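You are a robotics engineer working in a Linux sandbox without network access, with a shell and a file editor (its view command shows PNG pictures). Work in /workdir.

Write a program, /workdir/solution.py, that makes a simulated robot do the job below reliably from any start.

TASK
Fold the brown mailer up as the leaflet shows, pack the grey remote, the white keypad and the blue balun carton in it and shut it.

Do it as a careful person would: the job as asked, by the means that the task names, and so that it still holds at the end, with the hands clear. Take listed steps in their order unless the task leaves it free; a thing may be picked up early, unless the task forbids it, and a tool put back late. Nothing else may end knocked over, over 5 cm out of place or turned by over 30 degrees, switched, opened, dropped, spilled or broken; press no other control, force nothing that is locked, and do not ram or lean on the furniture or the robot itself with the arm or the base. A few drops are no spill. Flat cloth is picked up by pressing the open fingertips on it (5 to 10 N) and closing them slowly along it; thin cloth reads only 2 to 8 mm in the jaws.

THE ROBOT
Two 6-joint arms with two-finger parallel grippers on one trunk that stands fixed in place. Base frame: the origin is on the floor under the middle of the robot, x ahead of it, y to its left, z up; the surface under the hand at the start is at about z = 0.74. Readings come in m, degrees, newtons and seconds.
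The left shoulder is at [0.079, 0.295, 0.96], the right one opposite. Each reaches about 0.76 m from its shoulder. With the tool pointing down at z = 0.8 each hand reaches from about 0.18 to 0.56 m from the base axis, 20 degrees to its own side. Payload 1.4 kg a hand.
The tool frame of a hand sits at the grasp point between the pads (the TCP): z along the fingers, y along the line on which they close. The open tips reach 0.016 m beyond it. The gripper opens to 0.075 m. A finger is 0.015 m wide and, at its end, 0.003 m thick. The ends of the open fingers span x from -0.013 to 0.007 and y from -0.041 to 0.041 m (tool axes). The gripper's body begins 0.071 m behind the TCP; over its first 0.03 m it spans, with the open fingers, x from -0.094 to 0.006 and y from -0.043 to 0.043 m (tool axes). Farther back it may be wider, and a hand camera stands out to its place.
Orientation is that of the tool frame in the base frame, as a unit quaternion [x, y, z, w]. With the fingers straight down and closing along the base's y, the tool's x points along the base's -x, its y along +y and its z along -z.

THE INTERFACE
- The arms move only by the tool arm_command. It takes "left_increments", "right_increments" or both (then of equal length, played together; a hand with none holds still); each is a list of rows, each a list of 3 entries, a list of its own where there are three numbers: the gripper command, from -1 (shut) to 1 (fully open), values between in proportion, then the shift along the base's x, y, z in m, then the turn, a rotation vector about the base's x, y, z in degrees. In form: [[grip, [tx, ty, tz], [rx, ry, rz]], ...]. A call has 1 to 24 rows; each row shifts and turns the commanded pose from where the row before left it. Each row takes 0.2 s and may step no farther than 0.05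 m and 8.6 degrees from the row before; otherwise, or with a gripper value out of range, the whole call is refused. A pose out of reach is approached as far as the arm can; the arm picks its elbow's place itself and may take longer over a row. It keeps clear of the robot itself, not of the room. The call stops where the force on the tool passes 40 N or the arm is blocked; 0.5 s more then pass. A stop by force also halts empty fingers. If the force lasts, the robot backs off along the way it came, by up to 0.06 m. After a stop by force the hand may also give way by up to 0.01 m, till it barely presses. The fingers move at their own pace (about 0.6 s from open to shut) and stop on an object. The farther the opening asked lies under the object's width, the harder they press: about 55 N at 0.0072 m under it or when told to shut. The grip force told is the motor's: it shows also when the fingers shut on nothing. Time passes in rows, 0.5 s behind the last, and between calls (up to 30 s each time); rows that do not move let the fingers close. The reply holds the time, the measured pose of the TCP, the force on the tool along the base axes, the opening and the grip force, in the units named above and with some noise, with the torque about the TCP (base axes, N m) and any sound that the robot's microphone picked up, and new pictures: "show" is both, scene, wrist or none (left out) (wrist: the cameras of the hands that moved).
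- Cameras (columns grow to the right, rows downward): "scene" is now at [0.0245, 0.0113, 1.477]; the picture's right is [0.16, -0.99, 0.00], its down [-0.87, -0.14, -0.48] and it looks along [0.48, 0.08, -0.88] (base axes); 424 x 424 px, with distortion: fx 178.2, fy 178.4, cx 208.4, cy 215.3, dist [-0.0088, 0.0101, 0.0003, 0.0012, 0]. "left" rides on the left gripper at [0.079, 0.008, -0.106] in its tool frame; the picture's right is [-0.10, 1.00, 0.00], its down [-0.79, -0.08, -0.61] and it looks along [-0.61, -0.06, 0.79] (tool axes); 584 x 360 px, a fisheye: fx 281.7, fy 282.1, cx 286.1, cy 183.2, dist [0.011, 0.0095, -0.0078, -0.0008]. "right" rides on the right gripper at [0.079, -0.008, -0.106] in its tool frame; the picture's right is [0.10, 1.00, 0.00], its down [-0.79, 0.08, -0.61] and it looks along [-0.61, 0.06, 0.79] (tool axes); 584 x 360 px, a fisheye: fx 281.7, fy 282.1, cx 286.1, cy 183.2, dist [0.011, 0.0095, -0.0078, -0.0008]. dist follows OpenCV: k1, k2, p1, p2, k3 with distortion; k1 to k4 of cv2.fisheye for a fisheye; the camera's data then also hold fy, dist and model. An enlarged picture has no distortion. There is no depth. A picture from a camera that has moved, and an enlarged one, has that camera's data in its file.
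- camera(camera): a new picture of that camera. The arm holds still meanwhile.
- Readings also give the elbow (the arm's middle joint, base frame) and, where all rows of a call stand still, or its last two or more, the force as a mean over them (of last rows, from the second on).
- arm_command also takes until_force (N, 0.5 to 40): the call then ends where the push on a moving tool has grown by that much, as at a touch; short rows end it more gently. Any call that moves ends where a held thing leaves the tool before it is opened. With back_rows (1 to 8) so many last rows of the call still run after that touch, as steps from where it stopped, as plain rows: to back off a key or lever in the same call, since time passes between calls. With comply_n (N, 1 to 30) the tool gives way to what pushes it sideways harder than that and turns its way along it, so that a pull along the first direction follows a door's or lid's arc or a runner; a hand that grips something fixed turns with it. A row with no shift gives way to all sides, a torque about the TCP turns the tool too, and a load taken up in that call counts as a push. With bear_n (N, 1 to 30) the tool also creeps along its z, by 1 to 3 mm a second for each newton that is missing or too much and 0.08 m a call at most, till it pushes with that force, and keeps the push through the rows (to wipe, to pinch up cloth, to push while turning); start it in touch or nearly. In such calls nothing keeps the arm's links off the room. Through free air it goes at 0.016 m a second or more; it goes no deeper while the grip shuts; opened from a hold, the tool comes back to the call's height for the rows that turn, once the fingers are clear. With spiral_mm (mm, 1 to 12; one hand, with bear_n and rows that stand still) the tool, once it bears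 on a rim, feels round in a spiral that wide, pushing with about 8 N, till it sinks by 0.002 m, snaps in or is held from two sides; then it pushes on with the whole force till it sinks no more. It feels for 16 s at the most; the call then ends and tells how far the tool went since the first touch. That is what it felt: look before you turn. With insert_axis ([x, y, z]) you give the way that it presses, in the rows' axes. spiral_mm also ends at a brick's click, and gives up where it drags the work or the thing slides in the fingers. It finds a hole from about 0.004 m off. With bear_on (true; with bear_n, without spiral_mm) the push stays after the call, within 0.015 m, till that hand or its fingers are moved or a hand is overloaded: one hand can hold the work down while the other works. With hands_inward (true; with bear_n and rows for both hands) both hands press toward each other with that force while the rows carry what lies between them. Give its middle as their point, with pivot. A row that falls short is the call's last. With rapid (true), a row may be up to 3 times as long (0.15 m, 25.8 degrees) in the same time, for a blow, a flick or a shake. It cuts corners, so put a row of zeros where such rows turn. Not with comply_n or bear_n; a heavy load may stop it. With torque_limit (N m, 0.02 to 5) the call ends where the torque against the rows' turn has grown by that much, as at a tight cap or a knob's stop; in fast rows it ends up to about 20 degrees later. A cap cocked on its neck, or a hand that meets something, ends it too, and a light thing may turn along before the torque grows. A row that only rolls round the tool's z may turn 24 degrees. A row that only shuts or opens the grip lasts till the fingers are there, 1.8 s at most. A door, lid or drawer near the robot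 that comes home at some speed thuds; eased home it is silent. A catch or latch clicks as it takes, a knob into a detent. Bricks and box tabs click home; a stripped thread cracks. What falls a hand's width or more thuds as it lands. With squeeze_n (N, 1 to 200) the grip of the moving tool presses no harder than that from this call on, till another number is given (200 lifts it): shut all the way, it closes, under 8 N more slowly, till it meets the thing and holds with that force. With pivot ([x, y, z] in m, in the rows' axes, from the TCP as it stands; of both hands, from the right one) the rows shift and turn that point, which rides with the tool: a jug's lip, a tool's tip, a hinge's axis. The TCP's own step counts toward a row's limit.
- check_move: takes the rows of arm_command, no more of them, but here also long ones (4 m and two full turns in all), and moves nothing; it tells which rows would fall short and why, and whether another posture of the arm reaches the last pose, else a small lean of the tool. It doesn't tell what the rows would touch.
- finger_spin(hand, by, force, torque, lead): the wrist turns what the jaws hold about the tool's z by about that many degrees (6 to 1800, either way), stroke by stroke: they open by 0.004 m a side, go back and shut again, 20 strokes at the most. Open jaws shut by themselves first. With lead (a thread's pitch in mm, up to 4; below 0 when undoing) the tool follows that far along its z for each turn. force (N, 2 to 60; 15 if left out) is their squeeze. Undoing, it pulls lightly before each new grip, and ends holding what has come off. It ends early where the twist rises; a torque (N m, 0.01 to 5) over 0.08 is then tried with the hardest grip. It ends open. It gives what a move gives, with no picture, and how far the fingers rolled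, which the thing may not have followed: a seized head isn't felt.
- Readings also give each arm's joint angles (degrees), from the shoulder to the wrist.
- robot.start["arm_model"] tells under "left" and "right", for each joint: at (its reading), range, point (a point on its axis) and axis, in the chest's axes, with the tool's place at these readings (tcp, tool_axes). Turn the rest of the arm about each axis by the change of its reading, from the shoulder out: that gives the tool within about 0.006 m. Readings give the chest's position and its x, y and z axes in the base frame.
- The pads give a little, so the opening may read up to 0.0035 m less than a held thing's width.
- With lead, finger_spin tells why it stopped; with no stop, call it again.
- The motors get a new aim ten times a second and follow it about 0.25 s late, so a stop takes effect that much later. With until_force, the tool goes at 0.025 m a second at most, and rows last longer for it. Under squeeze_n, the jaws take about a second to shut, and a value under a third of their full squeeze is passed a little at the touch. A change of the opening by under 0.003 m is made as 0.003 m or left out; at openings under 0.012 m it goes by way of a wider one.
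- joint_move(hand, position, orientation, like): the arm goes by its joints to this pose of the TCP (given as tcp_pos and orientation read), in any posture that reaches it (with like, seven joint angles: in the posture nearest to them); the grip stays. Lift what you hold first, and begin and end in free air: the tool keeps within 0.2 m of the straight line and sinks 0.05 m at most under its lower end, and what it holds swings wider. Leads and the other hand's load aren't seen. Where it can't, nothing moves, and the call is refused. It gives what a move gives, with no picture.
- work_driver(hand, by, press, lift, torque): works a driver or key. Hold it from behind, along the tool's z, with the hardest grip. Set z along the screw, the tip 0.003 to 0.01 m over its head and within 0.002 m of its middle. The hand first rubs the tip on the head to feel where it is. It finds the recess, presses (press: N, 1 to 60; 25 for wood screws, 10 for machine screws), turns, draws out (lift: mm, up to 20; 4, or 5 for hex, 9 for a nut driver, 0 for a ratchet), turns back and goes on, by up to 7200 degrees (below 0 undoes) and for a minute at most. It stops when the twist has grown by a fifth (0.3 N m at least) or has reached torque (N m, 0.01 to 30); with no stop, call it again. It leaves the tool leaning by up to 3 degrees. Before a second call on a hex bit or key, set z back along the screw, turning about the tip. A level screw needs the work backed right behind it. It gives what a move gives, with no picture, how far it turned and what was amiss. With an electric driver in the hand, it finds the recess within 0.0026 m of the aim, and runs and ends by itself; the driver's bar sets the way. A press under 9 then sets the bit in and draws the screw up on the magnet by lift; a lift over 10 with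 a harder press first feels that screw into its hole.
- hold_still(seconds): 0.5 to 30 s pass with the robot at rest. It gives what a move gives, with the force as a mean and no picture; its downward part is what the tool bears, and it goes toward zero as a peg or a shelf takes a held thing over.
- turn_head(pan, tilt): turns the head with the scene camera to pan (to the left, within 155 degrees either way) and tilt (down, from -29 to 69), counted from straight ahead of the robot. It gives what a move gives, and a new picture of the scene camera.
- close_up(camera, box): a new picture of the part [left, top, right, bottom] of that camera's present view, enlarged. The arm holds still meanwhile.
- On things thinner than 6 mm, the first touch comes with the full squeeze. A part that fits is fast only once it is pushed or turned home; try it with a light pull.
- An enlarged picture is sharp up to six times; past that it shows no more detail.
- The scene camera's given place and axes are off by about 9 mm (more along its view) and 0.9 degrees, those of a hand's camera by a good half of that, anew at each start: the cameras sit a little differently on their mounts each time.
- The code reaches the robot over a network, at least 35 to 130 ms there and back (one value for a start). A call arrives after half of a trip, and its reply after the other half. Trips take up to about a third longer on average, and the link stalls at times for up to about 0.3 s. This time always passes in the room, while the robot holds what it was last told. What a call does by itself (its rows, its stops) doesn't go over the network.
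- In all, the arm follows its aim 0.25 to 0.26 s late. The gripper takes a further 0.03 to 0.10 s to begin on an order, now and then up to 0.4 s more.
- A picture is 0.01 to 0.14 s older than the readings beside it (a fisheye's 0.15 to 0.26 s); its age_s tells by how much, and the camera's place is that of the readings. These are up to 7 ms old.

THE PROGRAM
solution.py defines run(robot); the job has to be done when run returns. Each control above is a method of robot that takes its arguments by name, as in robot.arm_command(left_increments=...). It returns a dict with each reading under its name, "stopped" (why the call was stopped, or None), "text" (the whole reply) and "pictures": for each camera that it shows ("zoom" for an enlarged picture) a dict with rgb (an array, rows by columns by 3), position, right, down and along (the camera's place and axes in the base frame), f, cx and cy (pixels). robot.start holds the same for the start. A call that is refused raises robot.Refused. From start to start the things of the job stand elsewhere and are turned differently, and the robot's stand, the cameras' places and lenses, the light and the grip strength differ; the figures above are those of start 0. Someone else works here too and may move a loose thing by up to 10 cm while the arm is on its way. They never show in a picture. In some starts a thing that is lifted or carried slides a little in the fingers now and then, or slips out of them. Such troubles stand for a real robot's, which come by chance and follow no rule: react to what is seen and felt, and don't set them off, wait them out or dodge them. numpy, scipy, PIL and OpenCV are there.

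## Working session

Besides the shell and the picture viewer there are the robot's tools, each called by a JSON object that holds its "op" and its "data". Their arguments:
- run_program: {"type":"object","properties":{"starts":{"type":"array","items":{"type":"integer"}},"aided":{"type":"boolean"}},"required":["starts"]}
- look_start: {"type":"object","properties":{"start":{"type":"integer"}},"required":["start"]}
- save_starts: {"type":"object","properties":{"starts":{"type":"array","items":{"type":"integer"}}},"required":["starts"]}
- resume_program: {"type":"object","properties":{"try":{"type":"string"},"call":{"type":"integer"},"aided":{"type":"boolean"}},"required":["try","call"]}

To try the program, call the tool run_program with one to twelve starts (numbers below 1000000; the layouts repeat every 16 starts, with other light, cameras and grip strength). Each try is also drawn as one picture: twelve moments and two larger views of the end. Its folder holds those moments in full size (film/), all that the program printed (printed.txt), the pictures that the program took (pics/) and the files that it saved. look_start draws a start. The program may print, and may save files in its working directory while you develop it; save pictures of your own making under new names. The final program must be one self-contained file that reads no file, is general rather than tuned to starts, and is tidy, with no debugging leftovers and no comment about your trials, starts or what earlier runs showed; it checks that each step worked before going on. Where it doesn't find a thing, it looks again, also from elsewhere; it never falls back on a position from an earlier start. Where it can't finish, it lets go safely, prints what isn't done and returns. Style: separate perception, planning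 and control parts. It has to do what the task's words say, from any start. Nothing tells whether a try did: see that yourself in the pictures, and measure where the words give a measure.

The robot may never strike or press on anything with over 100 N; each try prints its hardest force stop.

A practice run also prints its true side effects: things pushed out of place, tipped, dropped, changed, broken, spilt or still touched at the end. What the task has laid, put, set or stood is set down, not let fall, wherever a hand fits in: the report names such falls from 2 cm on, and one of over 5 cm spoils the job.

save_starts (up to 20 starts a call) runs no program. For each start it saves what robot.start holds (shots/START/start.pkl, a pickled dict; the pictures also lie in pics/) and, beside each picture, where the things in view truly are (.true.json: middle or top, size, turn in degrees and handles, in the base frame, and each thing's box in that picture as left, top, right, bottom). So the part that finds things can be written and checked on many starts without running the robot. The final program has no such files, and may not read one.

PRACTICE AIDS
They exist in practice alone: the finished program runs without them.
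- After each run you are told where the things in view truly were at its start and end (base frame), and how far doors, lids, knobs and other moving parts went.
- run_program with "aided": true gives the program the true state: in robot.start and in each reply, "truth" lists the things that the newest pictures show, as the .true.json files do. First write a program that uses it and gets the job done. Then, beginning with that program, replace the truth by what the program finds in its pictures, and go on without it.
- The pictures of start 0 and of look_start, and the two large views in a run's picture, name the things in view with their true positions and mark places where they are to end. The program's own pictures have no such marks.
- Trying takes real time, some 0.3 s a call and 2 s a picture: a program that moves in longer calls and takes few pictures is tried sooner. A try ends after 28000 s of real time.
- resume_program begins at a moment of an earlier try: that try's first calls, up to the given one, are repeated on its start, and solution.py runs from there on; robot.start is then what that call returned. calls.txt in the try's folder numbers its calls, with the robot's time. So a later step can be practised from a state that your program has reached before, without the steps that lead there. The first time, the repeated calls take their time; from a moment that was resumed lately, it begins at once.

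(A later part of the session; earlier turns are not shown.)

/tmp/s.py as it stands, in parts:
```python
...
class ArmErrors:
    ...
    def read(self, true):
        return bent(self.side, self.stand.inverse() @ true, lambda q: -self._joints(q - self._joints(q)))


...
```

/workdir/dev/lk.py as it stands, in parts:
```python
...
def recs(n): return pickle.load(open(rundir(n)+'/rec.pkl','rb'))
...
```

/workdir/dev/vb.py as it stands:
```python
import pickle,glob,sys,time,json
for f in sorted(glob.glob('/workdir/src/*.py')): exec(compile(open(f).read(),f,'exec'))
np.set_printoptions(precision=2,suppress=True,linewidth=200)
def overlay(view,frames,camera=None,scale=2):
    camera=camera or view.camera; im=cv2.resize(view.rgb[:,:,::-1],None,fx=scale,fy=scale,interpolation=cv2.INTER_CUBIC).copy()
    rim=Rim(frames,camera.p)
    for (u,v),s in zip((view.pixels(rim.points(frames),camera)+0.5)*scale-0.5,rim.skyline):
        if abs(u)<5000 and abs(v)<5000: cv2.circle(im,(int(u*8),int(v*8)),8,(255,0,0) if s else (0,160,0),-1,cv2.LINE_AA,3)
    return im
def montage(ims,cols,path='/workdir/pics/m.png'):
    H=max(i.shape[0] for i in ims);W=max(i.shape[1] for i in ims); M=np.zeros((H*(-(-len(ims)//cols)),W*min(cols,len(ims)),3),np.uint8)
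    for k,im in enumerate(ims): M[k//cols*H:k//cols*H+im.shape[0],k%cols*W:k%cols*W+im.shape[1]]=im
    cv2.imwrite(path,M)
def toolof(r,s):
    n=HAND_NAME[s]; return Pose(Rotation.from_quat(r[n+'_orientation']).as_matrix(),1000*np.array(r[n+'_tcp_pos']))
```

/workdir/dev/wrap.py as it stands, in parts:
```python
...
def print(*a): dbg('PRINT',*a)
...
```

{"op": "run_program", "data": {"starts": [139,144,145,147,150,154], "aided": true}}

```text
start 139: the program ran to its end; ended at 1212 s after 676 calls; force stops 0; side effects: none; picture: runs/122_start139/film.png
truly, at the start (base frame, m): brown mailer middle [0.484, -0.174, 0.741], turned 16.0 degrees; grey remote middle [0.518, 0.251, 0.748], turned -117.0 degrees; brown mailer inside top [0.483, -0.171, 0.743], turned 16.0 degrees; white keypad middle [0.528, -0.367, 0.748], turned 67.0 degrees; blue balun carton middle [0.518, -0.538, 0.748], turned 6.0 degrees; brown mailer left inner wall middle [0.287, -0.231, 0.741], turned to -0.0 degrees (shut 90.0, open 0.0); brown mailer left wall top middle [0.322, -0.221, 0.741], turned to -0.0 degrees (shut 90.0, open 0.0); brown mailer left outer wall middle [0.358, -0.211, 0.741], turned to -0.0 degrees (shut 90.0, open 0.0); brown mailer left lid wing middle [0.328, -0.033, 0.741], turned to 0.0 degrees (shut 90.0, open 0.0); brown mailer left front ear middle [0.393, -0.293, 0.741], turned to -0.0 degrees (shut 90.0, open 0.0); brown mailer left back ear middle [0.345, -0.122, 0.741], turned to 0.0 degrees (shut 90.0, open 0.0); brown mailer tuck flap middle [0.412, 0.079, 0.741], turned to -0.0 degrees (shut 90.0, open 0.0); brown mailer lid middle [0.436, -0.003, 0.741], turned to -0.0 degrees (shut 90.0, open 0.0); brown mailer front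 wall middle [0.509, -0.261, 0.741], turned to 0.0 degrees (shut 90.0, open 0.0); brown mailer back wall middle [0.46, -0.088, 0.741], turned to -0.0 degrees (shut 90.0, open 0.0); brown mailer right lid wing middle [0.543, 0.028, 0.741], turned to 0.0 degrees (shut 90.0, open 0.0)
truly, at the end (base frame, m): brown mailer middle [0.382, -0.019, 0.741], turned -105.0 degrees; brown mailer right wall top middle [0.357, -0.111, 0.809], turned to 90.3 degrees (shut 90.0, open 0.0); brown mailer right outer wall middle [0.356, -0.114, 0.775], turned to 89.6 degrees (shut 90.0, open 0.0); brown mailer right front ear middle [0.327, -0.103, 0.774], turned to 89.5 degrees (shut 90.0, open 0.0); brown mailer right inner wall middle [0.358, -0.107, 0.776], turned to 89.1 degrees (shut 90.0, open 0.0); brown mailer right lid wing middle [0.361, -0.102, 0.782], turned to 94.6 degrees (shut 90.0, open 0.0); brown mailer left front ear middle [0.377, 0.081, 0.774], turned to 89.5 degrees (shut 90.0, open 0.0); brown mailer left wall top middle [0.408, 0.072, 0.809], turned to 88.3 degrees (shut 90.0, open 0.0); brown mailer left outer wall middle [0.409, 0.076, 0.775], turned to 89.6 degrees (shut 90.0, open 0.0); brown mailer left inner wall middle [0.407, 0.069, 0.776], turned to 91.1 degrees (shut 90.0, open 0.0); brown mailer left lid wing middle [0.406, 0.063, 0.782], turned to 93.3 degrees (shut 90.0, open 0.0); brown mailer lid middle [0.383, -0.019, 0.807], turned to 90.9 degrees (shut 90.0, open 0.0); brown mailer tuck flap middle [0.331, -0.005, 0.775], turned to 88.7 degrees (shut 90.0, open 0.0); brown mailer front wall middle [0.328, -0.004, 0.775], turned to 89.4 degrees (shut 90.0, open 0.0); brown mailer back wall middle [0.436, -0.034, 0.775], turned to 90.9 degrees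 (shut 90.0, open 0.0)
truly, parts that move: brown mailer left inner wall turns from 90 (shut) to 0 (open) degrees: -0 at the start, -0.5 to 109.4 on the way, 91.1 at the end; brown mailer left wall top turns from 90 (shut) to 0 (open) degrees: -0 at the start, -0.8 to 98.1 on the way, 88.3 at the end; brown mailer left outer wall turns from 90 (shut) to 0 (open) degrees: -0 at the start, -0.4 to 90.5 on the way, 89.6 at the end; brown mailer left lid wing turns from 90 (shut) to 0 (open) degrees: 0 at the start, -0.1 to 159 on the way, 93.3 at the end; brown mailer left front ear turns from 90 (shut) to 0 (open) degrees: -0 at the start, -0.6 to 155.2 on the way, 89.5 at the end; brown mailer left back ear turns from 90 (shut) to 0 (open) degrees: 0 at the start, -18.5 to 147.2 on the way, 89.5 at the end; brown mailer tuck flap turns from 90 (shut) to 0 (open) degrees: -0 at the start, -0.1 to 131.3 on the way, 88.7 at the end; brown mailer lid turns from 90 (shut) to 0 (open) degrees: -0 at the start, -6.7 to 91.5 on the way, 90.9 at the end
DONE

start 144: the program ran to its end; ended at 1118 s after 650 calls; force stops 0; side effects: none; picture: runs/122_start144/film.png
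truly, at the start (base frame, m): brown mailer middle [0.393, 0.149, 0.741], turned -92.0 degrees; grey remote middle [0.303, 0.374, 0.748], turned -168.0 degrees; brown mailer inside top [0.397, 0.148, 0.743], turned -92.0 degrees; white keypad middle [0.37, -0.263, 0.748], turned -90.0 degrees; blue balun carton middle [0.577, -0.225, 0.748], turned 12.0 degrees; brown mailer left front ear middle [0.308, 0.271, 0.741], turned to -0.0 degrees (shut 90.0, open 0.0); brown mailer front wall middle [0.304, 0.151, 0.741], turned to 0.0 degrees (shut 90.0, open 0.0); brown mailer left outer wall middle [0.397, 0.28, 0.741], turned to -0.0 degrees (shut 90.0, open 0.0); brown mailer left wall top middle [0.399, 0.317, 0.741], turned to 0.0 degrees (shut 90.0, open 0.0); brown mailer left inner wall middle [0.4, 0.354, 0.741], turned to 0.0 degrees (shut 90.0, open 0.0); brown mailer left back ear middle [0.486, 0.266, 0.741], turned to 0.0 degrees (shut 90.0, open 0.0); brown mailer back wall middle [0.483, 0.146, 0.741], turned to -0.0 degrees (shut 90.0, open 0.0); brown mailer right front ear middle [0.301, 0.031, 0.741], turned to -0.0 degrees (shut 90.0, open 0.0); brown mailer right inner wall middle [0.387, -0.056, 0.741], turned to 0.0 degrees (shut 90.0, open 0.0); brown mailer right wall top middle [0.388, -0.02, 0.741], turned to 0.0 degrees (shut 90.0, open 0.0); brown mailer right outer wall middle [0.389, 0.017, 0.741], turned to -0.0 degrees (shut 90.0, open 0.0)
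truly, at the end (base frame, m): brown mailer middle [0.396, -0.031, 0.741], turned -107.0 degrees; brown mailer right wall top middle [0.369, -0.123, 0.808], turned to 90.5 degrees (shut 90.0, open 0.0); brown mailer right outer wall middle [0.368, -0.126, 0.775], turned to 89.6 degrees (shut 90.0, open 0.0); brown mailer right front ear middle [0.338, -0.113, 0.774], turned to 89.5 degrees (shut 90.0, open 0.0); brown mailer right inner wall middle [0.37, -0.119, 0.775], turned to 88.9 degrees (shut 90.0, open 0.0); brown mailer right lid wing middle [0.373, -0.114, 0.781], turned to 92.7 degrees (shut 90.0, open 0.0); brown mailer left front ear middle [0.393, 0.069, 0.774], turned to 89.5 degrees (shut 90.0, open 0.0); brown mailer left wall top middle [0.423, 0.06, 0.809], turned to 88.5 degrees (shut 90.0, open 0.0); brown mailer left outer wall middle [0.424, 0.063, 0.775], turned to 89.6 degrees (shut 90.0, open 0.0); brown mailer left inner wall middle [0.422, 0.056, 0.776], turned to 90.9 degrees (shut 90.0, open 0.0); emitter middle [0.438, -0.58, 0.763], turned -90.0 degrees; brown mailer left lid wing middle [0.422, 0.051, 0.782], turned to 92.4 degrees (shut 90.0, open 0.0); ribbed block middle [0.438, -0.58, 0.748], turned -90.0 degrees; brown mailer lid middle [0.396, -0.031, 0.806], turned to 91.3 degrees (shut 90.0, open 0.0); brown mailer tuck flap middle [0.344, -0.016, 0.774], turned to 88.3 degrees (shut 90.0, open 0.0); brown mailer front wall middle [0.341, -0.015, 0.775], turned to 89.4 degrees (shut 90.0, open 0.0)
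truly, parts that move: brown mailer left front ear turns from 90 (shut) to 0 (open) degrees: -0 at the start, -1.9 to 150.7 on the way, 89.5 at the end; brown mailer front wall turns from 90 (shut) to 0 (open) degrees: 0 at the start, 0 to 135.1 on the way, 89.4 at the end; brown mailer left outer wall turns from 90 (shut) to 0 (open) degrees: -0 at the start, -0 to 90.4 on the way, 89.6 at the end; brown mailer left wall top turns from 90 (shut) to 0 (open) degrees: 0 at the start, -0.3 to 96.3 on the way, 88.5 at the end; brown mailer left inner wall turns from 90 (shut) to 0 (open) degrees: 0 at the start, 0 to 106.1 on the way, 90.9 at the end; brown mailer left back ear turns from 90 (shut) to 0 (open) degrees: 0 at the start, -17.3 to 148.8 on the way, 89.5 at the end; brown mailer back wall turns from 90 (shut) to 0 (open) degrees: -0 at the start, -0 to 92.4 on the way, 91 at the end; brown mailer right front ear turns from 90 (shut) to 0 (open) degrees: -0 at the start, -1.8 to 154.5 on the way, 89.5 at the end
DONE

start 145: the program ran to its end; ended at 1053 s after 576 calls; force stops 0; side effects: none; picture: runs/122_start145/film.png
truly, at the start (base frame, m): brown mailer middle [0.361, -0.109, 0.741], turned -80.0 degrees; grey remote middle [0.474, 0.228, 0.748], turned -175.0 degrees; brown mailer inside top [0.365, -0.108, 0.743], turned -80.0 degrees; white keypad middle [0.28, -0.478, 0.748], turned -37.0 degrees; blue balun carton middle [0.466, -0.414, 0.748], turned 144.0 degrees; brown mailer left front ear middle [0.254, -0.006, 0.741], turned to -0.0 degrees (shut 90.0, open 0.0); brown mailer right front ear middle [0.294, -0.242, 0.741], turned to -0.0 degrees (shut 90.0, open 0.0); brown mailer left outer wall middle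 [0.339, 0.021, 0.741], turned to -0.0 degrees (shut 90.0, open 0.0); brown mailer left wall top middle [0.333, 0.057, 0.741], turned to 0.0 degrees (shut 90.0, open 0.0); brown mailer right outer wall middle [0.383, -0.239, 0.741], turned to -0.0 degrees (shut 90.0, open 0.0); brown mailer right wall top middle [0.39, -0.276, 0.741], turned to 0.0 degrees (shut 90.0, open 0.0); brown mailer left inner wall middle [0.327, 0.093, 0.741], turned to 0.0 degrees (shut 90.0, open 0.0); brown mailer right inner wall middle [0.396, -0.311, 0.741], turned to 0.0 degrees (shut 90.0, open 0.0); brown mailer front wall middle [0.273, -0.124, 0.741], turned to 0.0 degrees (shut 90.0, open 0.0); brown mailer left back ear middle [0.429, 0.024, 0.741], turned to 0.0 degrees (shut 90.0, open 0.0); brown mailer right back ear middle [0.469, -0.213, 0.741], turned to 0.0 degrees (shut 90.0, open 0.0)
truly, at the end (base frame, m): brown mailer middle [0.394, -0.017, 0.741], turned -108.0 degrees; brown mailer right wall top middle [0.365, -0.107, 0.809], turned to 89.3 degrees (shut 90.0, open 0.0); brown mailer right outer wall middle [0.364, -0.111, 0.775], turned to 89.6 degrees (shut 90.0, open 0.0); brown mailer right inner wall middle [0.366, -0.104, 0.776], turned to 90.1 degrees (shut 90.0, open 0.0); brown mailer right front ear middle [0.335, -0.098, 0.774], turned to 89.5 degrees (shut 90.0, open 0.0); brown mailer right lid wing middle [0.369, -0.099, 0.781], turned to 93.1 degrees (shut 90.0, open 0.0); brown mailer left front ear middle [0.393, 0.083, 0.774], turned to 89.5 degrees (shut 90.0, open 0.0); brown mailer left wall top middle [0.423, 0.074, 0.808], turned to 90.4 degrees (shut 90.0, open 0.0); brown mailer left outer wall middle [0.424, 0.077, 0.775], turned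 to 89.6 degrees (shut 90.0, open 0.0); brown mailer left inner wall middle [0.422, 0.07, 0.775], turned to 88.9 degrees (shut 90.0, open 0.0); brown mailer left lid wing middle [0.422, 0.063, 0.781], turned to 94.9 degrees (shut 90.0, open 0.0); brown mailer lid middle [0.395, -0.017, 0.806], turned to 91.5 degrees (shut 90.0, open 0.0); brown mailer front wall middle [0.34, 0.001, 0.775], turned to 89.4 degrees (shut 90.0, open 0.0); brown mailer tuck flap middle [0.343, 0.0, 0.774], turned to 88.1 degrees (shut 90.0, open 0.0); brown mailer back wall middle [0.447, -0.034, 0.775], turned to 90.9 degrees (shut 90.0, open 0.0); leaflet middle [0.708, -0.463, 0.873], turned -89.0 degrees
truly, parts that move: brown mailer left front ear turns from 90 (shut) to 0 (open) degrees: -0 at the start, -1.7 to 152.8 on the way, 89.5 at the end; brown mailer right front ear turns from 90 (shut) to 0 (open) degrees: -0 at the start, -1.7 to 152.9 on the way, 89.5 at the end; brown mailer left outer wall turns from 90 (shut) to 0 (open) degrees: -0 at the start, -0 to 90.4 on the way, 89.6 at the end; brown mailer left wall top turns from 90 (shut) to 0 (open) degrees: 0 at the start, -1 to 93.2 on the way, 90.4 at the end; brown mailer right outer wall turns from 90 (shut) to 0 (open) degrees: -0 at the start, -0.1 to 90.4 on the way, 89.6 at the end; brown mailer right wall top turns from 90 (shut) to 0 (open) degrees: 0 at the start, -0.9 to 99.6 on the way, 89.3 at the end; brown mailer left inner wall turns from 90 (shut) to 0 (open) degrees: 0 at the start, 0 to 101.3 on the way, 88.9 at the end; brown mailer right inner wall turns from 90 (shut) to 0 (open) degrees: 0 at the start, -0.2 to 105.2 on the way, 90.1 at the end
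DONE

start 147: the program ran to its end; ended at 973 s after 615 calls; force stops 0; side effects: none; picture: runs/122_start147/film.png
truly, at the start (base frame, m): brown mailer middle [0.476, -0.051, 0.741], turned 18.0 degrees; grey remote middle [0.395, 0.393, 0.748], turned -116.0 degrees; brown mailer inside top [0.475, -0.047, 0.743], turned 18.0 degrees; white keypad middle [0.499, -0.242, 0.748], turned -148.0 degrees; blue balun carton middle [0.383, -0.35, 0.748], turned -160.0 degrees; brown mailer left lid wing middle [0.316, 0.086, 0.741], turned to 0.0 degrees (shut 90.0, open 0.0); brown mailer left back ear middle [0.335, -0.003, 0.741], turned to 0.0 degrees (shut 90.0, open 0.0); brown mailer left inner wall middle [0.281, -0.113, 0.741], turned to 0.0 degrees (shut 90.0, open 0.0); brown mailer left wall top middle [0.315, -0.102, 0.741], turned to 0.0 degrees (shut 90.0, open 0.0); brown mailer left outer wall middle [0.351, -0.091, 0.741], turned to -0.0 degrees (shut 90.0, open 0.0); brown mailer left front ear middle [0.389, -0.172, 0.741], turned to -0.0 degrees (shut 90.0, open 0.0); brown mailer lid middle [0.423, 0.119, 0.741], turned to -0.0 degrees (shut 90.0, open 0.0); brown mailer tuck flap middle [0.397, 0.2, 0.741], turned to -0.0 degrees (shut 90.0, open 0.0); brown mailer back wall middle [0.449, 0.035, 0.741], turned to -0.0 degrees (shut 90.0, open 0.0); brown mailer front wall middle [0.504, -0.136, 0.741], turned to 0.0 degrees (shut 90.0, open 0.0); brown mailer right lid wing middle [0.529, 0.153, 0.741], turned to 0.0 degrees (shut 90.0, open 0.0)
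truly, at the end (base frame, m): brown mailer middle [0.392, -0.006, 0.741], turned -89.0 degrees; grey remote middle [0.402, -0.004, 0.751], turned -179.0 degrees; brown mailer inside top [0.396, -0.006, 0.743], turned -89.0 degrees; white keypad middle [0.411, -0.306, 0.76], turned 165.0 degrees; blue balun carton middle [0.383, -0.35, 0.748], turned -160.0 degrees; brown mailer right lid wing middle [0.452, -0.117, 0.863], turned to 0.1 degrees (shut 90.0, open 0.0); brown mailer left lid wing middle [0.445, 0.107, 0.863], turned to 4.5 degrees (shut 90.0, open 0.0); brown mailer right wall top middle [0.394, -0.101, 0.808], turned to 90.7 degrees (shut 90.0, open 0.0); brown mailer left wall top middle [0.39, 0.089, 0.809], turned to 89.3 degrees (shut 90.0, open 0.0); brown mailer right front ear middle [0.362, -0.102, 0.774], turned to 89.5 degrees (shut 90.0, open 0.0); brown mailer right outer wall middle [0.394, -0.105, 0.775], turned to 89.6 degrees (shut 90.0, open 0.0); brown mailer left outer wall middle [0.39, 0.092, 0.775], turned to 89.6 degrees (shut 90.0, open 0.0); brown mailer right inner wall middle [0.394, -0.098, 0.775], turned to 88.7 degrees (shut 90.0, open 0.0); brown mailer left inner wall middle [0.39, 0.085, 0.776], turned to 90.1 degrees (shut 90.0, open 0.0); brown mailer right back ear middle [0.426, -0.101, 0.774], turned to 89.5 degrees (shut 90.0, open 0.0); brown mailer left back ear middle [0.422, 0.09, 0.774], turned to 89.5 degrees (shut 90.0, open 0.0)
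truly, parts that move: brown mailer left lid wing turns from 90 (shut) to 0 (open) degrees: 0 at the start, -0.1 to 8.8 on the way, 4.5 at the end; brown mailer left back ear turns from 90 (shut) to 0 (open) degrees: 0 at the start, -17.1 to 142.8 on the way, 89.5 at the end; brown mailer left inner wall turns from 90 (shut) to 0 (open) degrees: 0 at the start, -0.1 to 101.1 on the way, 90.1 at the end; brown mailer left wall top turns from 90 (shut) to 0 (open) degrees: 0 at the start, -2 to 93 on the way, 89.3 at the end; brown mailer left outer wall turns from 90 (shut) to 0 (open) degrees: -0 at the start, -0.1 to 90.5 on the way, 89.6 at the end; brown mailer left front ear turns from 90 (shut) to 0 (open) degrees: -0 at the start, -0.1 to 160.5 on the way, 89.5 at the end; brown mailer lid turns from 90 (shut) to 0 (open) degrees: -0 at the start, -0.1 to 13.8 on the way, 0.5 at the end; brown mailer tuck flap turns from 90 (shut) to 0 (open) degrees: -0 at the start, -0 to 0.4 on the way, 0.2 at the end
UNFINISHED the keypad packed

start 150: the program ran to its end; ended at 1133 s after 652 calls; force stops 0; side effects: none; picture: runs/122_start150/film.png
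truly, at the start (base frame, m): brown mailer middle [0.486, 0.005, 0.741], turned 62.0 degrees; grey remote middle [0.34, 0.325, 0.748], turned 15.0 degrees; brown mailer inside top [0.482, 0.007, 0.743], turned 62.0 degrees; white keypad middle [0.478, -0.392, 0.748], turned 78.0 degrees; blue balun carton middle [0.274, -0.084, 0.748], turned -14.0 degrees; brown mailer tuck flap middle [0.253, 0.127, 0.741], turned to -0.0 degrees (shut 90.0, open 0.0); brown mailer lid middle [0.328, 0.088, 0.741], turned to -0.0 degrees (shut 90.0, open 0.0); brown mailer left lid wing middle [0.276, -0.011, 0.741], turned to 0.0 degrees (shut 90.0, open 0.0); brown mailer left inner wall middle [0.391, -0.177, 0.741], turned to 0.0 degrees (shut 90.0, open 0.0); brown mailer left wall top middle [0.407, -0.145, 0.741], turned to 0.0 degrees (shut 90.0, open 0.0); brown mailer back wall middle [0.406, 0.047, 0.741], turned to -0.0 degrees (shut 90.0, open 0.0); brown mailer left back ear middle [0.352, -0.06, 0.741], turned to 0.0 degrees (shut 90.0, open 0.0); brown mailer right lid wing middle [0.38, 0.187, 0.741], turned to 0.0 degrees (shut 90.0, open 0.0); brown mailer left outer wall middle [0.425, -0.112, 0.741], turned to -0.0 degrees (shut 90.0, open 0.0); brown mailer right back ear middle [0.463, 0.152, 0.741], turned to 0.0 degrees (shut 90.0, open 0.0); brown mailer left front ear middle [0.509, -0.143, 0.741], turned to -0.0 degrees (shut 90.0, open 0.0)
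truly, at the end (base frame, m): brown mailer middle [0.408, -0.019, 0.741], turned -106.0 degrees; brown mailer right wall top middle [0.381, -0.111, 0.809], turned to 88.5 degrees (shut 90.0, open 0.0); brown mailer right outer wall middle [0.38, -0.114, 0.775], turned to 89.6 degrees (shut 90.0, open 0.0); brown mailer right front ear middle [0.351, -0.102, 0.774], turned to 89.5 degrees (shut 90.0, open 0.0); brown mailer right inner wall middle [0.382, -0.107, 0.776], turned to 90.9 degrees (shut 90.0, open 0.0); brown mailer right lid wing middle [0.386, -0.1, 0.782], turned to 97.6 degrees (shut 90.0, open 0.0); brown mailer left front ear middle [0.404, 0.081, 0.774], turned to 89.5 degrees (shut 90.0, open 0.0); brown mailer left wall top middle [0.434, 0.072, 0.809], turned to 88.4 degrees (shut 90.0, open 0.0); brown mailer left outer wall middle [0.435, 0.075, 0.775], turned to 89.6 degrees (shut 90.0, open 0.0); brown mailer left inner wall middle [0.433, 0.069, 0.776], turned to 91.0 degrees (shut 90.0, open 0.0); brown mailer left lid wing middle [0.433, 0.063, 0.781], turned to 91.5 degrees (shut 90.0, open 0.0); brown mailer lid middle [0.408, -0.019, 0.806], turned to 91.5 degrees (shut 90.0, open 0.0); brown mailer front wall middle [0.353, -0.003, 0.775], turned to 89.4 degrees (shut 90.0, open 0.0); brown mailer tuck flap middle [0.356, -0.004, 0.774], turned to 88.1 degrees (shut 90.0, open 0.0); brown mailer back wall middle [0.461, -0.035, 0.775], turned to 90.9 degrees (shut 90.0, open 0.0); emitter middle [0.438, -0.63, 0.763], turned -90.0 degrees
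truly, parts that move: brown mailer tuck flap turns from 90 (shut) to 0 (open) degrees: -0 at the start, -0 to 124.2 on the way, 88.1 at the end; brown mailer lid turns from 90 (shut) to 0 (open) degrees: -0 at the start, -6.2 to 91.5 on the way, 91.5 at the end; brown mailer left lid wing turns from 90 (shut) to 0 (open) degrees: 0 at the start, -0.1 to 156.4 on the way, 91.5 at the end; brown mailer left inner wall turns from 90 (shut) to 0 (open) degrees: 0 at the start, 0 to 108.5 on the way, 91 at the end; brown mailer left wall top turns from 90 (shut) to 0 (open) degrees: 0 at the start, 0 to 94.8 on the way, 88.4 at the end; brown mailer back wall turns from 90 (shut) to 0 (open) degrees: -0 at the start, -0.1 to 92.4 on the way, 90.9 at the end; brown mailer left back ear turns from 90 (shut) to 0 (open) degrees: 0 at the start, -18.8 to 142.4 on the way, 89.5 at the end; brown mailer right lid wing turns from 90 (shut) to 0 (open) degrees: 0 at the start, 0 to 166.2 on the way, 97.6 at the end
DONE

start 154: the program ran to its end; ended at 1155 s after 668 calls; force stops 0; side effects: none; picture: runs/122_start154/film.png
truly, at the start (base frame, m): brown mailer middle [0.315, -0.104, 0.741], turned -94.0 degrees; grey remote middle [0.359, 0.242, 0.748], turned 15.0 degrees; brown mailer inside top [0.319, -0.104, 0.743], turned -94.0 degrees; white keypad middle [0.281, -0.383, 0.748], turned 90.0 degrees; blue balun carton middle [0.497, -0.367, 0.748], turned -113.0 degrees; brown mailer right inner wall middle [0.302, -0.309, 0.741], turned to 0.0 degrees (shut 90.0, open 0.0); brown mailer right wall top middle [0.304, -0.272, 0.741], turned to 0.0 degrees (shut 90.0, open 0.0); brown mailer left front ear middle [0.233, 0.021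, 0.741], turned to -0.0 degrees (shut 90.0, open 0.0); brown mailer left outer wall middle [0.323, 0.028, 0.741], turned to -0.0 degrees (shut 90.0, open 0.0); brown mailer right outer wall middle [0.307, -0.236, 0.741], turned to -0.0 degrees (shut 90.0, open 0.0); brown mailer left wall top middle [0.325, 0.065, 0.741], turned to 0.0 degrees (shut 90.0, open 0.0); brown mailer front wall middle [0.225, -0.098, 0.741], turned to 0.0 degrees (shut 90.0, open 0.0); brown mailer left inner wall middle [0.327, 0.101, 0.741], turned to 0.0 degrees (shut 90.0, open 0.0); brown mailer right back ear middle [0.396, -0.229, 0.741], turned to 0.0 degrees (shut 90.0, open 0.0); brown mailer left back ear middle [0.41, 0.011, 0.741], turned to 0.0 degrees (shut 90.0, open 0.0); brown mailer right front ear middle [0.219, -0.218, 0.741], turned to -0.0 degrees (shut 90.0, open 0.0)
truly, at the end (base frame, m): brown mailer middle [0.391, -0.018, 0.741], turned -105.0 degrees; brown mailer right wall top middle [0.366, -0.11, 0.809], turned to 89.1 degrees (shut 90.0, open 0.0); brown mailer right outer wall middle [0.365, -0.113, 0.775], turned to 89.6 degrees (shut 90.0, open 0.0); brown mailer right front ear middle [0.335, -0.101, 0.774], turned to 89.5 degrees (shut 90.0, open 0.0); brown mailer right inner wall middle [0.367, -0.106, 0.776], turned to 90.3 degrees (shut 90.0, open 0.0); brown mailer right lid wing middle [0.37, -0.1, 0.781], turned to 94.8 degrees (shut 90.0, open 0.0); brown mailer left front ear middle [0.386, 0.082, 0.774], turned to 89.5 degrees (shut 90.0, open 0.0); brown mailer left wall top middle [0.416, 0.074, 0.808], turned to 90.8 degrees (shut 90.0, open 0.0); brown mailer left outer wall middle [0.417, 0.077, 0.775], turned to 89.6 degrees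 (shut 90.0, open 0.0); brown mailer left inner wall middle [0.415, 0.07, 0.775], turned to 88.6 degrees (shut 90.0, open 0.0); brown mailer left lid wing middle [0.415, 0.064, 0.781], turned to 93.1 degrees (shut 90.0, open 0.0); brown mailer lid middle [0.391, -0.018, 0.806], turned to 91.5 degrees (shut 90.0, open 0.0); brown mailer tuck flap middle [0.339, -0.004, 0.774], turned to 88.1 degrees (shut 90.0, open 0.0); brown mailer front wall middle [0.336, -0.003, 0.775], turned to 89.4 degrees (shut 90.0, open 0.0); brown mailer back wall middle [0.445, -0.032, 0.775], turned to 90.9 degrees (shut 90.0, open 0.0); leaflet middle [0.717, -0.447, 0.873], turned -93.0 degrees
truly, parts that move: brown mailer right inner wall turns from 90 (shut) to 0 (open) degrees: 0 at the start, 0 to 102.3 on the way, 90.3 at the end; brown mailer right wall top turns from 90 (shut) to 0 (open) degrees: 0 at the start, -0.9 to 99.5 on the way, 89.1 at the end; brown mailer left front ear turns from 90 (shut) to 0 (open) degrees: -0 at the start, -0.1 to 152.4 on the way, 89.5 at the end; brown mailer left outer wall turns from 90 (shut) to 0 (open) degrees: -0 at the start, -0.1 to 90.4 on the way, 89.6 at the end; brown mailer right outer wall turns from 90 (shut) to 0 (open) degrees: -0 at the start, -0 to 90.4 on the way, 89.6 at the end; brown mailer left wall top turns from 90 (shut) to 0 (open) degrees: 0 at the start, -0.6 to 91.6 on the way, 90.8 at the end; brown mailer front wall turns from 90 (shut) to 0 (open) degrees: 0 at the start, 0 to 131.1 on the way, 89.4 at the end; brown mailer left inner wall turns from 90 (shut) to 0 (open) degrees: 0 at the start, -0.6 to 106.2 on the way, 88.6 at the end
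DONE
```

```bash
cd /workdir; python3 dev/s.py 122; sed -n '/-- the keypad packed/,$p' runs/122_start147/log.txt | cut -c1-170; grep -n "keypad" runs/122_start147/log.txt | head -20 | cut -c1-140
```

```text
122_start139 [arms calibrated #0: q0.57] [remote stow #55: take*2 put_down*2] [blank in middle #107: slide*6] [keypad packed #468: take*2 miss2] [balun carton packed #518: take*2] [lid shut #648: e6] => DONE #676 t1212 cpu96
122_start144 [keypad stow #83: miss1] [blank in middle #151: slide*3] [keypad packed #486: miss1] => DONE #650 t1118 cpu92
122_start145 [blank in middle #80: slide*3] [right back ear folded #208: fold_ear*2 !stopped in row 8 (right hand): the arm was blocked; the com !216 stopped in row 8 (right hand): the arm was blocke] [keypad packed #421: miss1] => DONE #576 t1053 cpu86
122_start147 [keypad stow #55: miss1] [blank in middle #83: slide*5] [keypad packed #449: search*7 !stopped in row 8 (right hand): the held thing left the tool miss78] => UNFINISHED the keypad packed
122_start150 [balun carton stow #82: miss2] [blank in middle #114: slide*5] [keypad packed #488: miss1] [left wing folded #567: e5] [lid folded #606: e5] [lid shut #625: e6] => DONE #652 t1133 cpu92
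122_start154 [remote stow #83: take*2 put_down*2] [blank in middle #136: slide*3] [keypad packed #471: miss1] [balun carton packed #500: take*2] [lid shut #639: e5] => DONE #668 t1155 cpu93
-- the keypad packed #449
  item #462 keypad None 
> take 1 keypad #449-464 t796 
  STOP 465 stopped in row 8 (right hand): the held thing left the tool; the commanded pose is now the
> put_in 1 #464-466 SETBACK stopped in row 8 (right hand): the held thing left the tool; the commanded pose is now the measured one
PRINT Setback, the keypad packed: stopped in row 8 (right hand): the held thing left the tool; the commanded pose is now the measured one
> withdraw #466-468 t805 
  look #470  (388,-5,-88) q0.98 err 1,-1,0.9 lid=3/0?
  inside [4000, 108, 64]
  item #472 keypad None 
  item #473 keypad None 
  item #474 keypad None 
  item #478 keypad None 
  item #478 keypad None 
  item #481 keypad None 
  item #481 keypad None 
  item #485 keypad None 
  item #485 keypad None 
  item #488 keypad None 
  item #488 keypad None 
> search keypad #475-489 t829 
PRINT Setback, the keypad packed: the keypad is not to be seen
  look #491  (389,-5,-88) q0.99 err 1,-0,0.8 lid=2/0?
  inside [3976, 40, 64]
  item #493 keypad None 
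  item #494 keypad None 
  item #495 keypad None 
  item #499 keypad None 
  item #499 keypad None 
  item #502 keypad None 
  item #502 keypad None 
  item #506 keypad None 
  item #506 keypad None 
  item #509 keypad None 
  item #509 keypad None 
> search keypad #496-510 t853 
PRINT Setback, the keypad packed: the keypad is not to be seen
  look #512  (390,-5,-88) q0.99 err 0,0,0.8 lid=2/0?
  inside [3968, 40, 68]
  item #514 keypad None 
  item #515 keypad None 
  item #516 keypad None 
  item #520 keypad None 
  item #520 keypad None 
  item #523 keypad None 
  item #523 keypad None 
  item #527 keypad None 
  item #527 keypad None 
  item #530 keypad None 
  item #530 keypad None 
> search keypad #517-531 t877 
PRINT Setback, the keypad packed: the keypad is not to be seen
  look #533  (390,-5,-88) q0.99 err 1,0,0.8 lid=1/0?
  inside [3952, 64, 64]
  item #535 keypad None 
  item #536 keypad None 
  item #537 keypad None 
  item #541 keypad None 
  item #541 keypad None 
  item #544 keypad None 
  item #544 keypad None 
  item #548 keypad None 
  item #548 keypad None 
  item #551 keypad None 
  item #551 keypad None 
> search keypad #538-552 t901 
PRINT Setback, the keypad packed: the keypad is not to be seen
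  look #554  (390,-5,-88) q0.99 err 1,0,0.8 lid=2/0?
  inside [3960, 56, 64]
  item #556 keypad None 
  item #557 keypad None 
  item #558 keypad None 
  item #562 keypad None 
  item #562 keypad None 
  item #565 keypad None 
  item #565 keypad None 
  item #569 keypad None 
  item #569 keypad None 
  item #572 keypad None 
  item #572 keypad None 
> search keypad #559-573 t925 
PRINT Setback, the keypad packed: the keypad is not to be seen
  look #575  (388,-5,-88) q0.98 err 1,-1,0.9 lid=3/0?
  inside [4008, 148, 64]
  item #577 keypad None 
  item #578 keypad None 
  item #579 keypad None 
  item #583 keypad None 
  item #583 keypad None 
  item #586 keypad None 
  item #586 keypad None 
  item #590 keypad None 
  item #590 keypad None 
  item #593 keypad None 
  item #593 keypad None 
> search keypad #580-594 t949 
PRINT Setback, the keypad packed: the keypad is not to be seen
  look #596  (389,-5,-88) q0.98 err 1,-0,0.8 lid=2/0?
  inside [3980, 36, 64]
  item #598 keypad None 
  item #599 keypad None 
  item #600 keypad None 
  item #604 keypad None 
  item #604 keypad None 
  item #607 keypad None 
  item #607 keypad None 
  item #611 keypad None 
  item #611 keypad None 
  item #614 keypad None 
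  item #614 keypad None 
> search keypad #601-615 t973 
UNFINISHED the keypad packed
5:  item #8 keypad (498,-232,125) 
13:  item #54 keypad (502,-242,125) err 4,3,3
15:-- the keypad out of the way #55
16:  item #58 keypad (496,-238,125) err -2,0,3
17:  item #68 keypad None 
18:> take 1 keypad (0, -15, 15, -30, 30) #55-70 t96 
21:  item #82 keypad (504,-310,59) err -1,3,1
104:-- the keypad packed #449
105:  item #462 keypad None 
106:> take 1 keypad #449-464 t796 
109:PRINT Setback, the keypad packed: stopped in row 8 (right hand): the held thing left the tool; the commanded pose is now the measured on
113:  item #472 keypad None 
114:  item #473 keypad None 
115:  item #474 keypad None 
116:  item #478 keypad None 
117:  item #478 keypad None 
118:  item #481 keypad None 
119:  item #481 keypad None 
120:  item #485 keypad None 
121:  item #485 keypad None 
```

```bash
cd /workdir && ls runs/122_start147/pics | sed -n 1,400p | grep -E "^4[5-9].*png" | tr '\n' ' '; python3 - <<'E'
exec(open('/workdir/dev/lk.py').read().split("if __name__")[0])
for c in recs('122_start147'):
    if 460<=c['n']<=472: print(c['n'],c['name'],c['r'].get('right_tcp_pos'),c['r'].get('right_finger_gap'),c['items'].get('white keypad'),c['r'].get('heard'))
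E
```

```text
461_zoom.png 467_zoom.png 468_zoom.png 469_zoom.png 470_zoom.png 471_zoom.png 474_left.png 485_left.png 499_zoom.png 460 arm_command [0.5019, -0.3092, 0.7597] 0.075 {'name': 'white keypad', 'centre': [0.503, -0.311, 0.748], 'size': [0.042, 0.088, 0.016], 'yaw': 148.0, 'tilt': 0, 'foot_top_z': [0.74, 0.756]} None
461 hold_still [0.5016, -0.3091, 0.7599] 0.075 {'name': 'white keypad', 'centre': [0.503, -0.311, 0.748], 'size': [0.042, 0.088, 0.016], 'yaw': 148.0, 'tilt': 0, 'foot_top_z': [0.74, 0.756]} None
462 camera None None {'name': 'white keypad', 'centre': [0.503, -0.311, 0.748], 'size': [0.042, 0.088, 0.016], 'yaw': 148.0, 'tilt': 0, 'foot_top_z': [0.74, 0.756]} None
463 arm_command [0.501, -0.3083, 0.7607] 0.0412 {'name': 'white keypad', 'centre': [0.501, -0.31, 0.748], 'size': [0.042, 0.088, 0.016], 'yaw': 149.0, 'tilt': 0, 'foot_top_z': [0.74, 0.756]} None
464 arm_command [0.5022, -0.3075, 0.7914] 0.0412 {'name': 'white keypad', 'centre': [0.502, -0.31, 0.778], 'size': [0.042, 0.088, 0.016], 'yaw': 149.0, 'tilt': 0, 'foot_top_z': [0.77, 0.787]} None
465 arm_command [0.3952, -0.3041, 0.7997] 0.0076 {'name': 'white keypad', 'centre': [0.411, -0.306, 0.76], 'size': [0.042, 0.088, 0.016], 'yaw': 165.0, 'tilt': 16, 'foot_top_z': [0.74, 0.779]} None
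466 arm_command [0.3952, -0.3042, 0.7996] 0.0297 {'name': 'white keypad', 'centre': [0.411, -0.306, 0.76], 'size': [0.042, 0.088, 0.016], 'yaw': 165.0, 'tilt': 16, 'foot_top_z': [0.74, 0.779]} None
467 arm_command [0.3002, -0.3314, 0.9311] 0.0297 {'name': 'white keypad', 'centre': [0.411, -0.306, 0.76], 'size': [0.042, 0.088, 0.016], 'yaw': 165.0, 'tilt': 16, 'foot_top_z': [0.74, 0.779]} None
468 arm_command [0.299, -0.3311, 0.9323] 0.0297 {'name': 'white keypad', 'centre': [0.411, -0.306, 0.76], 'size': [0.042, 0.088, 0.016], 'yaw': 165.0, 'tilt': 16, 'foot_top_z': [0.74, 0.779]} None
469 arm_command [0.2371, -0.4774, 0.9653] 0.0297 {'name': 'white keypad', 'centre': [0.411, -0.306, 0.76], 'size': [0.042, 0.088, 0.016], 'yaw': 165.0, 'tilt': 16, 'foot_top_z': [0.74, 0.779]} None
470 close_up None None {'name': 'white keypad', 'centre': [0.411, -0.306, 0.76], 'size': [0.042, 0.088, 0.016], 'yaw': 165.0, 'tilt': 16, 'foot_top_z': [0.74, 0.779]} None
471 close_up None None {'name': 'white keypad', 'centre': [0.411, -0.306, 0.76], 'size': [0.042, 0.088, 0.016], 'yaw': 165.0, 'tilt': 16, 'foot_top_z': [0.74, 0.779]} None
472 close_up None None {'name': 'white keypad', 'centre': [0.411, -0.306, 0.76], 'size': [0.042, 0.088, 0.016], 'yaw': 165.0, 'tilt': 16, 'foot_top_z': [0.74, 0.779]} None
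```

```bash
cd /workdir && ls runs/122_start147/pics | wc -l; ls runs/122_start147/pics | tail -30 | tr '\n' ' '; python3 - <<'E'
import cv2,numpy as np
d='/workdir/runs/122_start147/pics/'
ims=[cv2.resize(cv2.imread(d+'%d_zoom.png'%n),(520,520)) for n in (468,469,470)]
cv2.imwrite('/workdir/pics/m.png',np.hstack(ims))
E
```

```text
314
637_zoom.json 637_zoom.png 640_right.json 640_right.png 643_right.json 643_right.png 647_left.json 647_left.png 650_left.json 650_left.png 653_zoom.json 653_zoom.png 654_zoom.json 654_zoom.png 655_zoom.json 655_zoom.png 656_zoom.json 656_zoom.png 657_zoom.json 657_zoom.png 658_zoom.json 658_zoom.png 661_right.json 661_right.png 664_right.json 664_right.png 668_left.json 668_left.png 672_left.json 672_left.png 
```

View /workdir/pics/m.png

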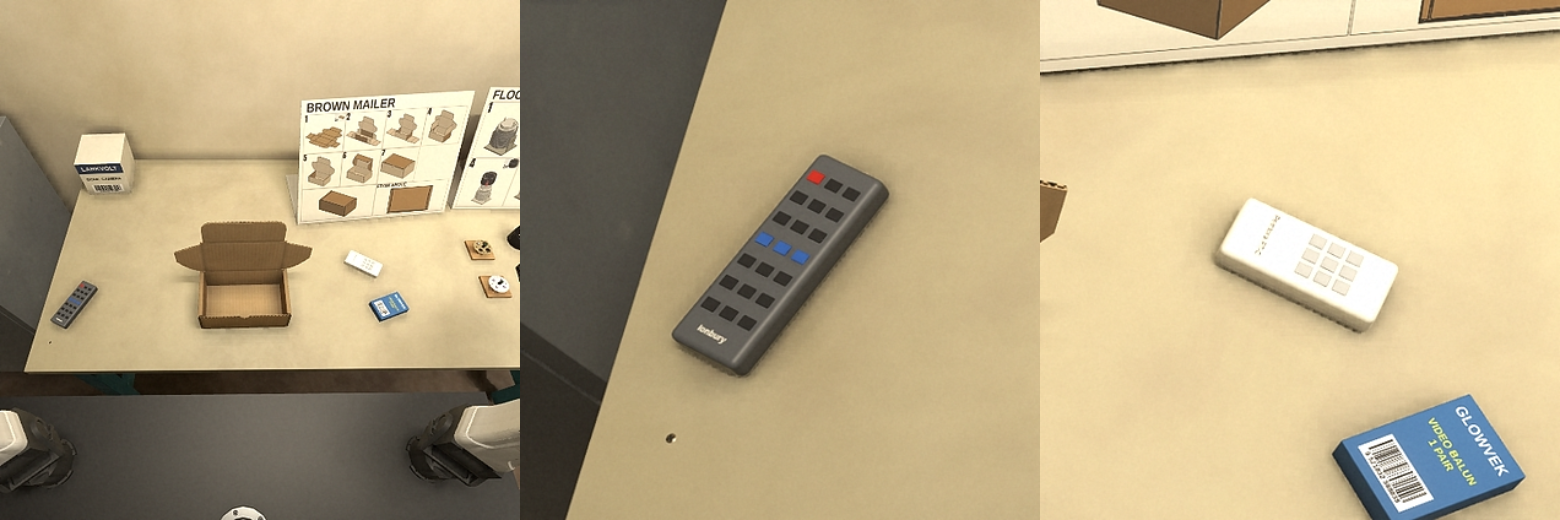

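```bash
cd /workdir && python3 - <<'E'
import cv2,numpy as np
d='/workdir/runs/122_start147/pics/'
ims=[cv2.resize(cv2.imread(d+'%d_zoom.png'%n),(420,420)) for n in (654,655,656)]+[cv2.resize(cv2.imread(d+'661_right.png'),(681,420))]
cv2.imwrite('/workdir/pics/m.png',np.hstack(ims))
E
cat dev/it.py | head -40
```

```text
exec(open('/workdir/dev/lk.py').read().split("if __name__")[0])
import os
def picture(run,n):
    fs=sorted(glob.glob(rundir(run)+'/pics/*.png'))[3:]; ns=[c['n'] for c in recs(run) if c['pics'] and c['n']>0]; f=fs[ns.index(n)]
    d=json.load(open(f[:-3]+'json')); d['rgb']=cv2.imread(f)[:,:,::-1].copy(); d['file']=f; return d
```

View /workdir/pics/m.png

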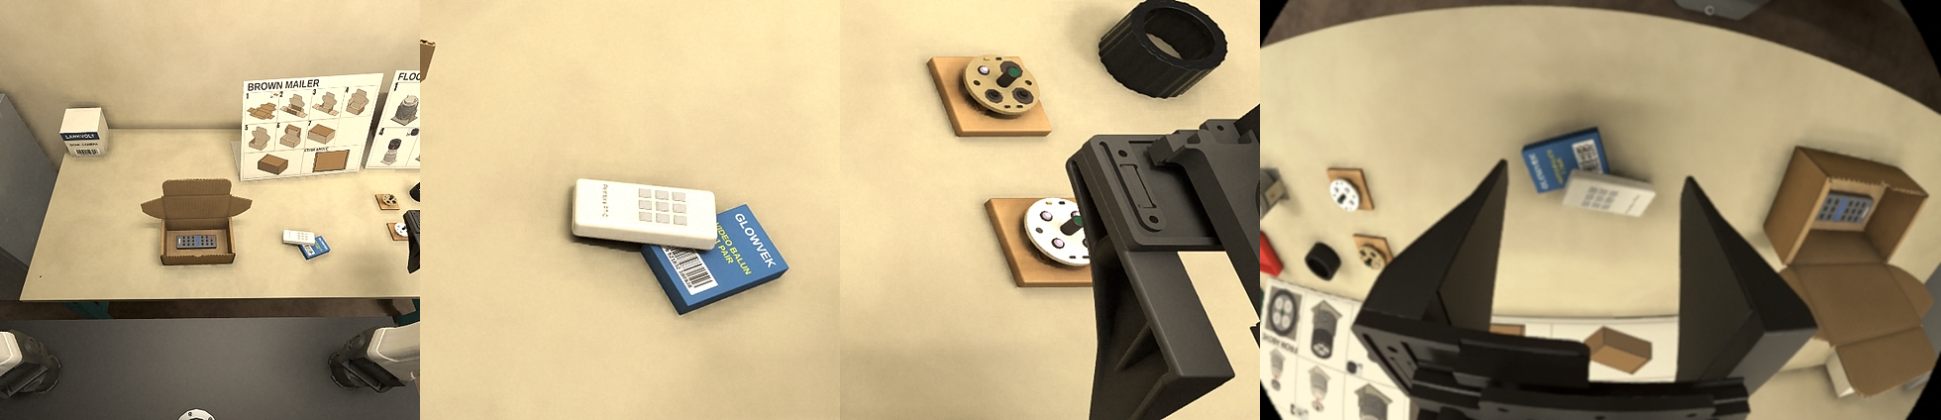

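```bash
cd /workdir && grep -E "^> (take|put_in|put_down).*SETBACK" runs/*/log.txt | cut -c1-150; echo; grep -lE "^> take" runs/*/log.txt | wc -l; grep -hE "^> take" runs/*/log.txt | wc -l
```

```text
runs/094_start64/log.txt:> put_down (290,-252,-90) #222-224 SETBACK stopped in row 13 (right hand): the held thing left the tool; the commanded pose i
runs/094_start66/log.txt:> take 1 balun carton (0, -15, 15, -30, 30) #160-170 SETBACK a finger came down on something beside the balun carton
runs/094_start66/log.txt:> take 1 balun carton (0, -15, 15, -30, 30) #180-189 SETBACK a finger came down on something beside the balun carton
runs/094_start66/log.txt:> take -1 remote #622-625 SETBACK the remote is not where the hand can take it
runs/095_start76/log.txt:> take 1 remote (0, -15, 15, -30, 30) #149-157 SETBACK the remote is not where the hand can take it
runs/102_start85/log.txt:> take 1 keypad #423-436 SETBACK the keypad is not where the hand can take it
runs/102_start85/log.txt:> take 1 keypad #443-454 SETBACK the keypad is not where the hand can take it
runs/102_start85/log.txt:> take 1 keypad #462-476 SETBACK the keypad is not where the hand can take it
runs/102_start85/log.txt:> take 1 keypad #483-497 SETBACK the keypad is not where the hand can take it
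runs/102_start85/log.txt:> take 1 keypad #504-515 SETBACK the keypad is not where the hand can take it
runs/102_start91/log.txt:> take -1 remote (0, -15, 15, -30, 30) #54-67 SETBACK stopped in row 2 (left hand): the held thing left the tool; the command
runs/102_start91/log.txt:> put_in 2 #585-595 SETBACK something is in the way of the balun carton
runs/109_start108/log.txt:> take 1 remote #450-462 SETBACK the jaws did not shut across the remote
runs/109_start88/log.txt:> take 1 balun carton #408-411 SETBACK the balun carton is not where the hand can take it
runs/109_start88/log.txt:> take 1 balun carton #418-421 SETBACK the balun carton is not where the hand can take it
runs/109_start88/log.txt:> take 1 balun carton #428-431 SETBACK the balun carton is not where the hand can take it
runs/109_start88/log.txt:> take 1 balun carton #438-441 SETBACK the balun carton is not where the hand can take it
runs/109_start88/log.txt:> take 1 balun carton #448-451 SETBACK the balun carton is not where the hand can take it
runs/109_start88/log.txt:> take 1 balun carton #458-461 SETBACK the balun carton is not where the hand can take it
runs/109_start95/log.txt:> take 1 keypad #435-450 SETBACK stopped in row 2 (right hand): the held thing left the tool; the commanded pose is now the m
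runs/116_start115/log.txt:> take 1 keypad (0, -15, 15, -30, 30) #54-67 SETBACK the jaws did not shut across the keypad
runs/116_start118/log.txt:> put_in 1 #491-493 SETBACK stopped in row 1 (right hand): the held thing left the tool; the commanded pose is now the measu
runs/121_start136/log.txt:> put_down (426,332,0) #85-87 SETBACK stopped in row 1 (left hand): the held thing left the tool; the commanded pose is now 
runs/122_start147/log.txt:> put_in 1 #464-466 SETBACK stopped in row 8 (right hand): the held thing left the tool; the commanded pose is now the measu

46
241
```

```bash
cd /workdir && grep -A10 -- "-- the right back ear" runs/122_start145/log.txt | cut -c1-200; python3 dev/tr.py 122_start145 1 215 230 floor 0 bearR back;  python3 dev/tr.py 122_start144 1 $(grep "fold_ear 1 back" runs/122_start144/log.txt | sed 's/.*#\([0-9]*\)-\([0-9]*\).*/\1 \2/') floor 0 bearR back
```

```text
-- the right back ear folded #208
> pinch_wall -1 #208-213 t360 
> shift_mailer -1 (400,-10,-90) #213-214 t362 
  look #215  (404,-12,-89) q0.95 err -0,0,0.3 back=79/79
  STOP 216 stopped in row 8 (right hand): the arm was blocked; the commanded pose is now the measured
  NOTE 216 the right forearm leant on something, up to 19 N : 
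> fold_ear 1 back #215-216 SETBACK stopped in row 8 (right hand): the arm was blocked; the commanded pose is now the measured one
PRINT Setback, the right back ear folded: stopped in row 8 (right hand): the arm was blocked; the commanded pose is now the measured one
  NOTE 217 right hand out of reach, approached as far as the arm can : row 6 (row 6: joint 4 at its end (1 is at the shoulder); short by 0.014 m and 0.0 degrees)
> withdraw #216-221 t374 
  look #222  (402,-12,-90) q0.83 err -0,-1,0.1 back=77/78? bearR=2/-1
216 arm_ [179.  94.  19.] gap0 F [ 2.  8. -2.] bearR=-1 back=79 box 406 -11 -89 row 8 (right hand): the arm was bl 
217 arm_ [210. 102.  56.] gap0 F [ 1.  9. -3.] bearR=-1 back=79 box 406 -11 -89  
218 arm_ [ 315. -109.  180.] gap0 F [-0.  3.  1.] bearR?-1 back=79 box 406 -11 -89  
219 arm_ [ 318. -111.  180.] gap0 F [1. 5. 1.] bearR?-1 back=79 box 406 -11 -89  
220 arm_ [ 318. -111.  180.] gap0 F [1. 5. 1.] bearR?-1 back=78 box 406 -11 -89  
221 arm_ [ 318. -111.  180.] gap0 F [0. 4. 1.] bearR=-1 back?78 box 406 -11 -89  
223 arm_ [ 318. -111.  180.] gap0 F [ 1.  3. -0.] bearR?-1 back=78 box 406 -11 -89  
224 hold [ 318. -111.  180.] gap0 F [-0.  3. -0.] bearR?-1 back=78 box 406 -11 -89  
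225 arm_ [ 318. -111.  180.] gap0 F [-0.  3.  0.] bearR?-1 back=78 box 406 -11 -89  
226 hold [ 318. -111.  180.] gap0 F [1. 2. 0.] bearR?-1 back=78 box 406 -11 -89  
227 arm_ [ 318. -111.  180.] gap0 F [ 0.  2. -1.] bearR?-1 back=78 box 406 -11 -89  
228 arm_ [ 318. -111.  180.] gap0 F [ 1.  3. -1.] bearR?-1 back=77 box 404 -11 -89  
229 arm_ [ 318. -111.  180.] gap0 F [ 1.  2. -1.] bearR?-1 back=77 box 404 -11 -89  
230 arm_ [ 318. -111.  180.] gap0 F [ 1.  2. -0.] bearR?-1 back=77 box 403 -10 -90  
287 arm_ [174.  92.  17.] gap0 F [-0.  2.  0.] bearR=-5 back=80 box 406 -21 -91  
288 hold [173.  91.  19.] gap0 F [1. 2. 0.] bearR=-5 back=80 box 406 -21 -91  
289 arm_ [172.  94.  17.] gap0 F [ 0. -2. -1.] bearR=-5 back=80 box 406 -21 -91  
290 hold [172.  96.  18.] gap0 F [ 0. -5.  0.] bearR=-5 back=80 box 406 -21 -91  
291 arm_ [126.  79.  17.] gap0 F [ 1.  9. -3.] bearR=-5 back=80 box 406 -21 -91  
292 arm_ [65. 35. 25.] gap0 F [ 2. -4.  2.] bearR=146 back=75 box 404 -22 -92  
293 hold [67. 37. 24.] gap0 F [ 2. -2.  3.] bearR=146 back=75 box 404 -22 -92  
294 arm_ [141.  -5.  83.] gap0 F [-1. -0. -3.] bearR=87 back=75 box 404 -22 -92  
```

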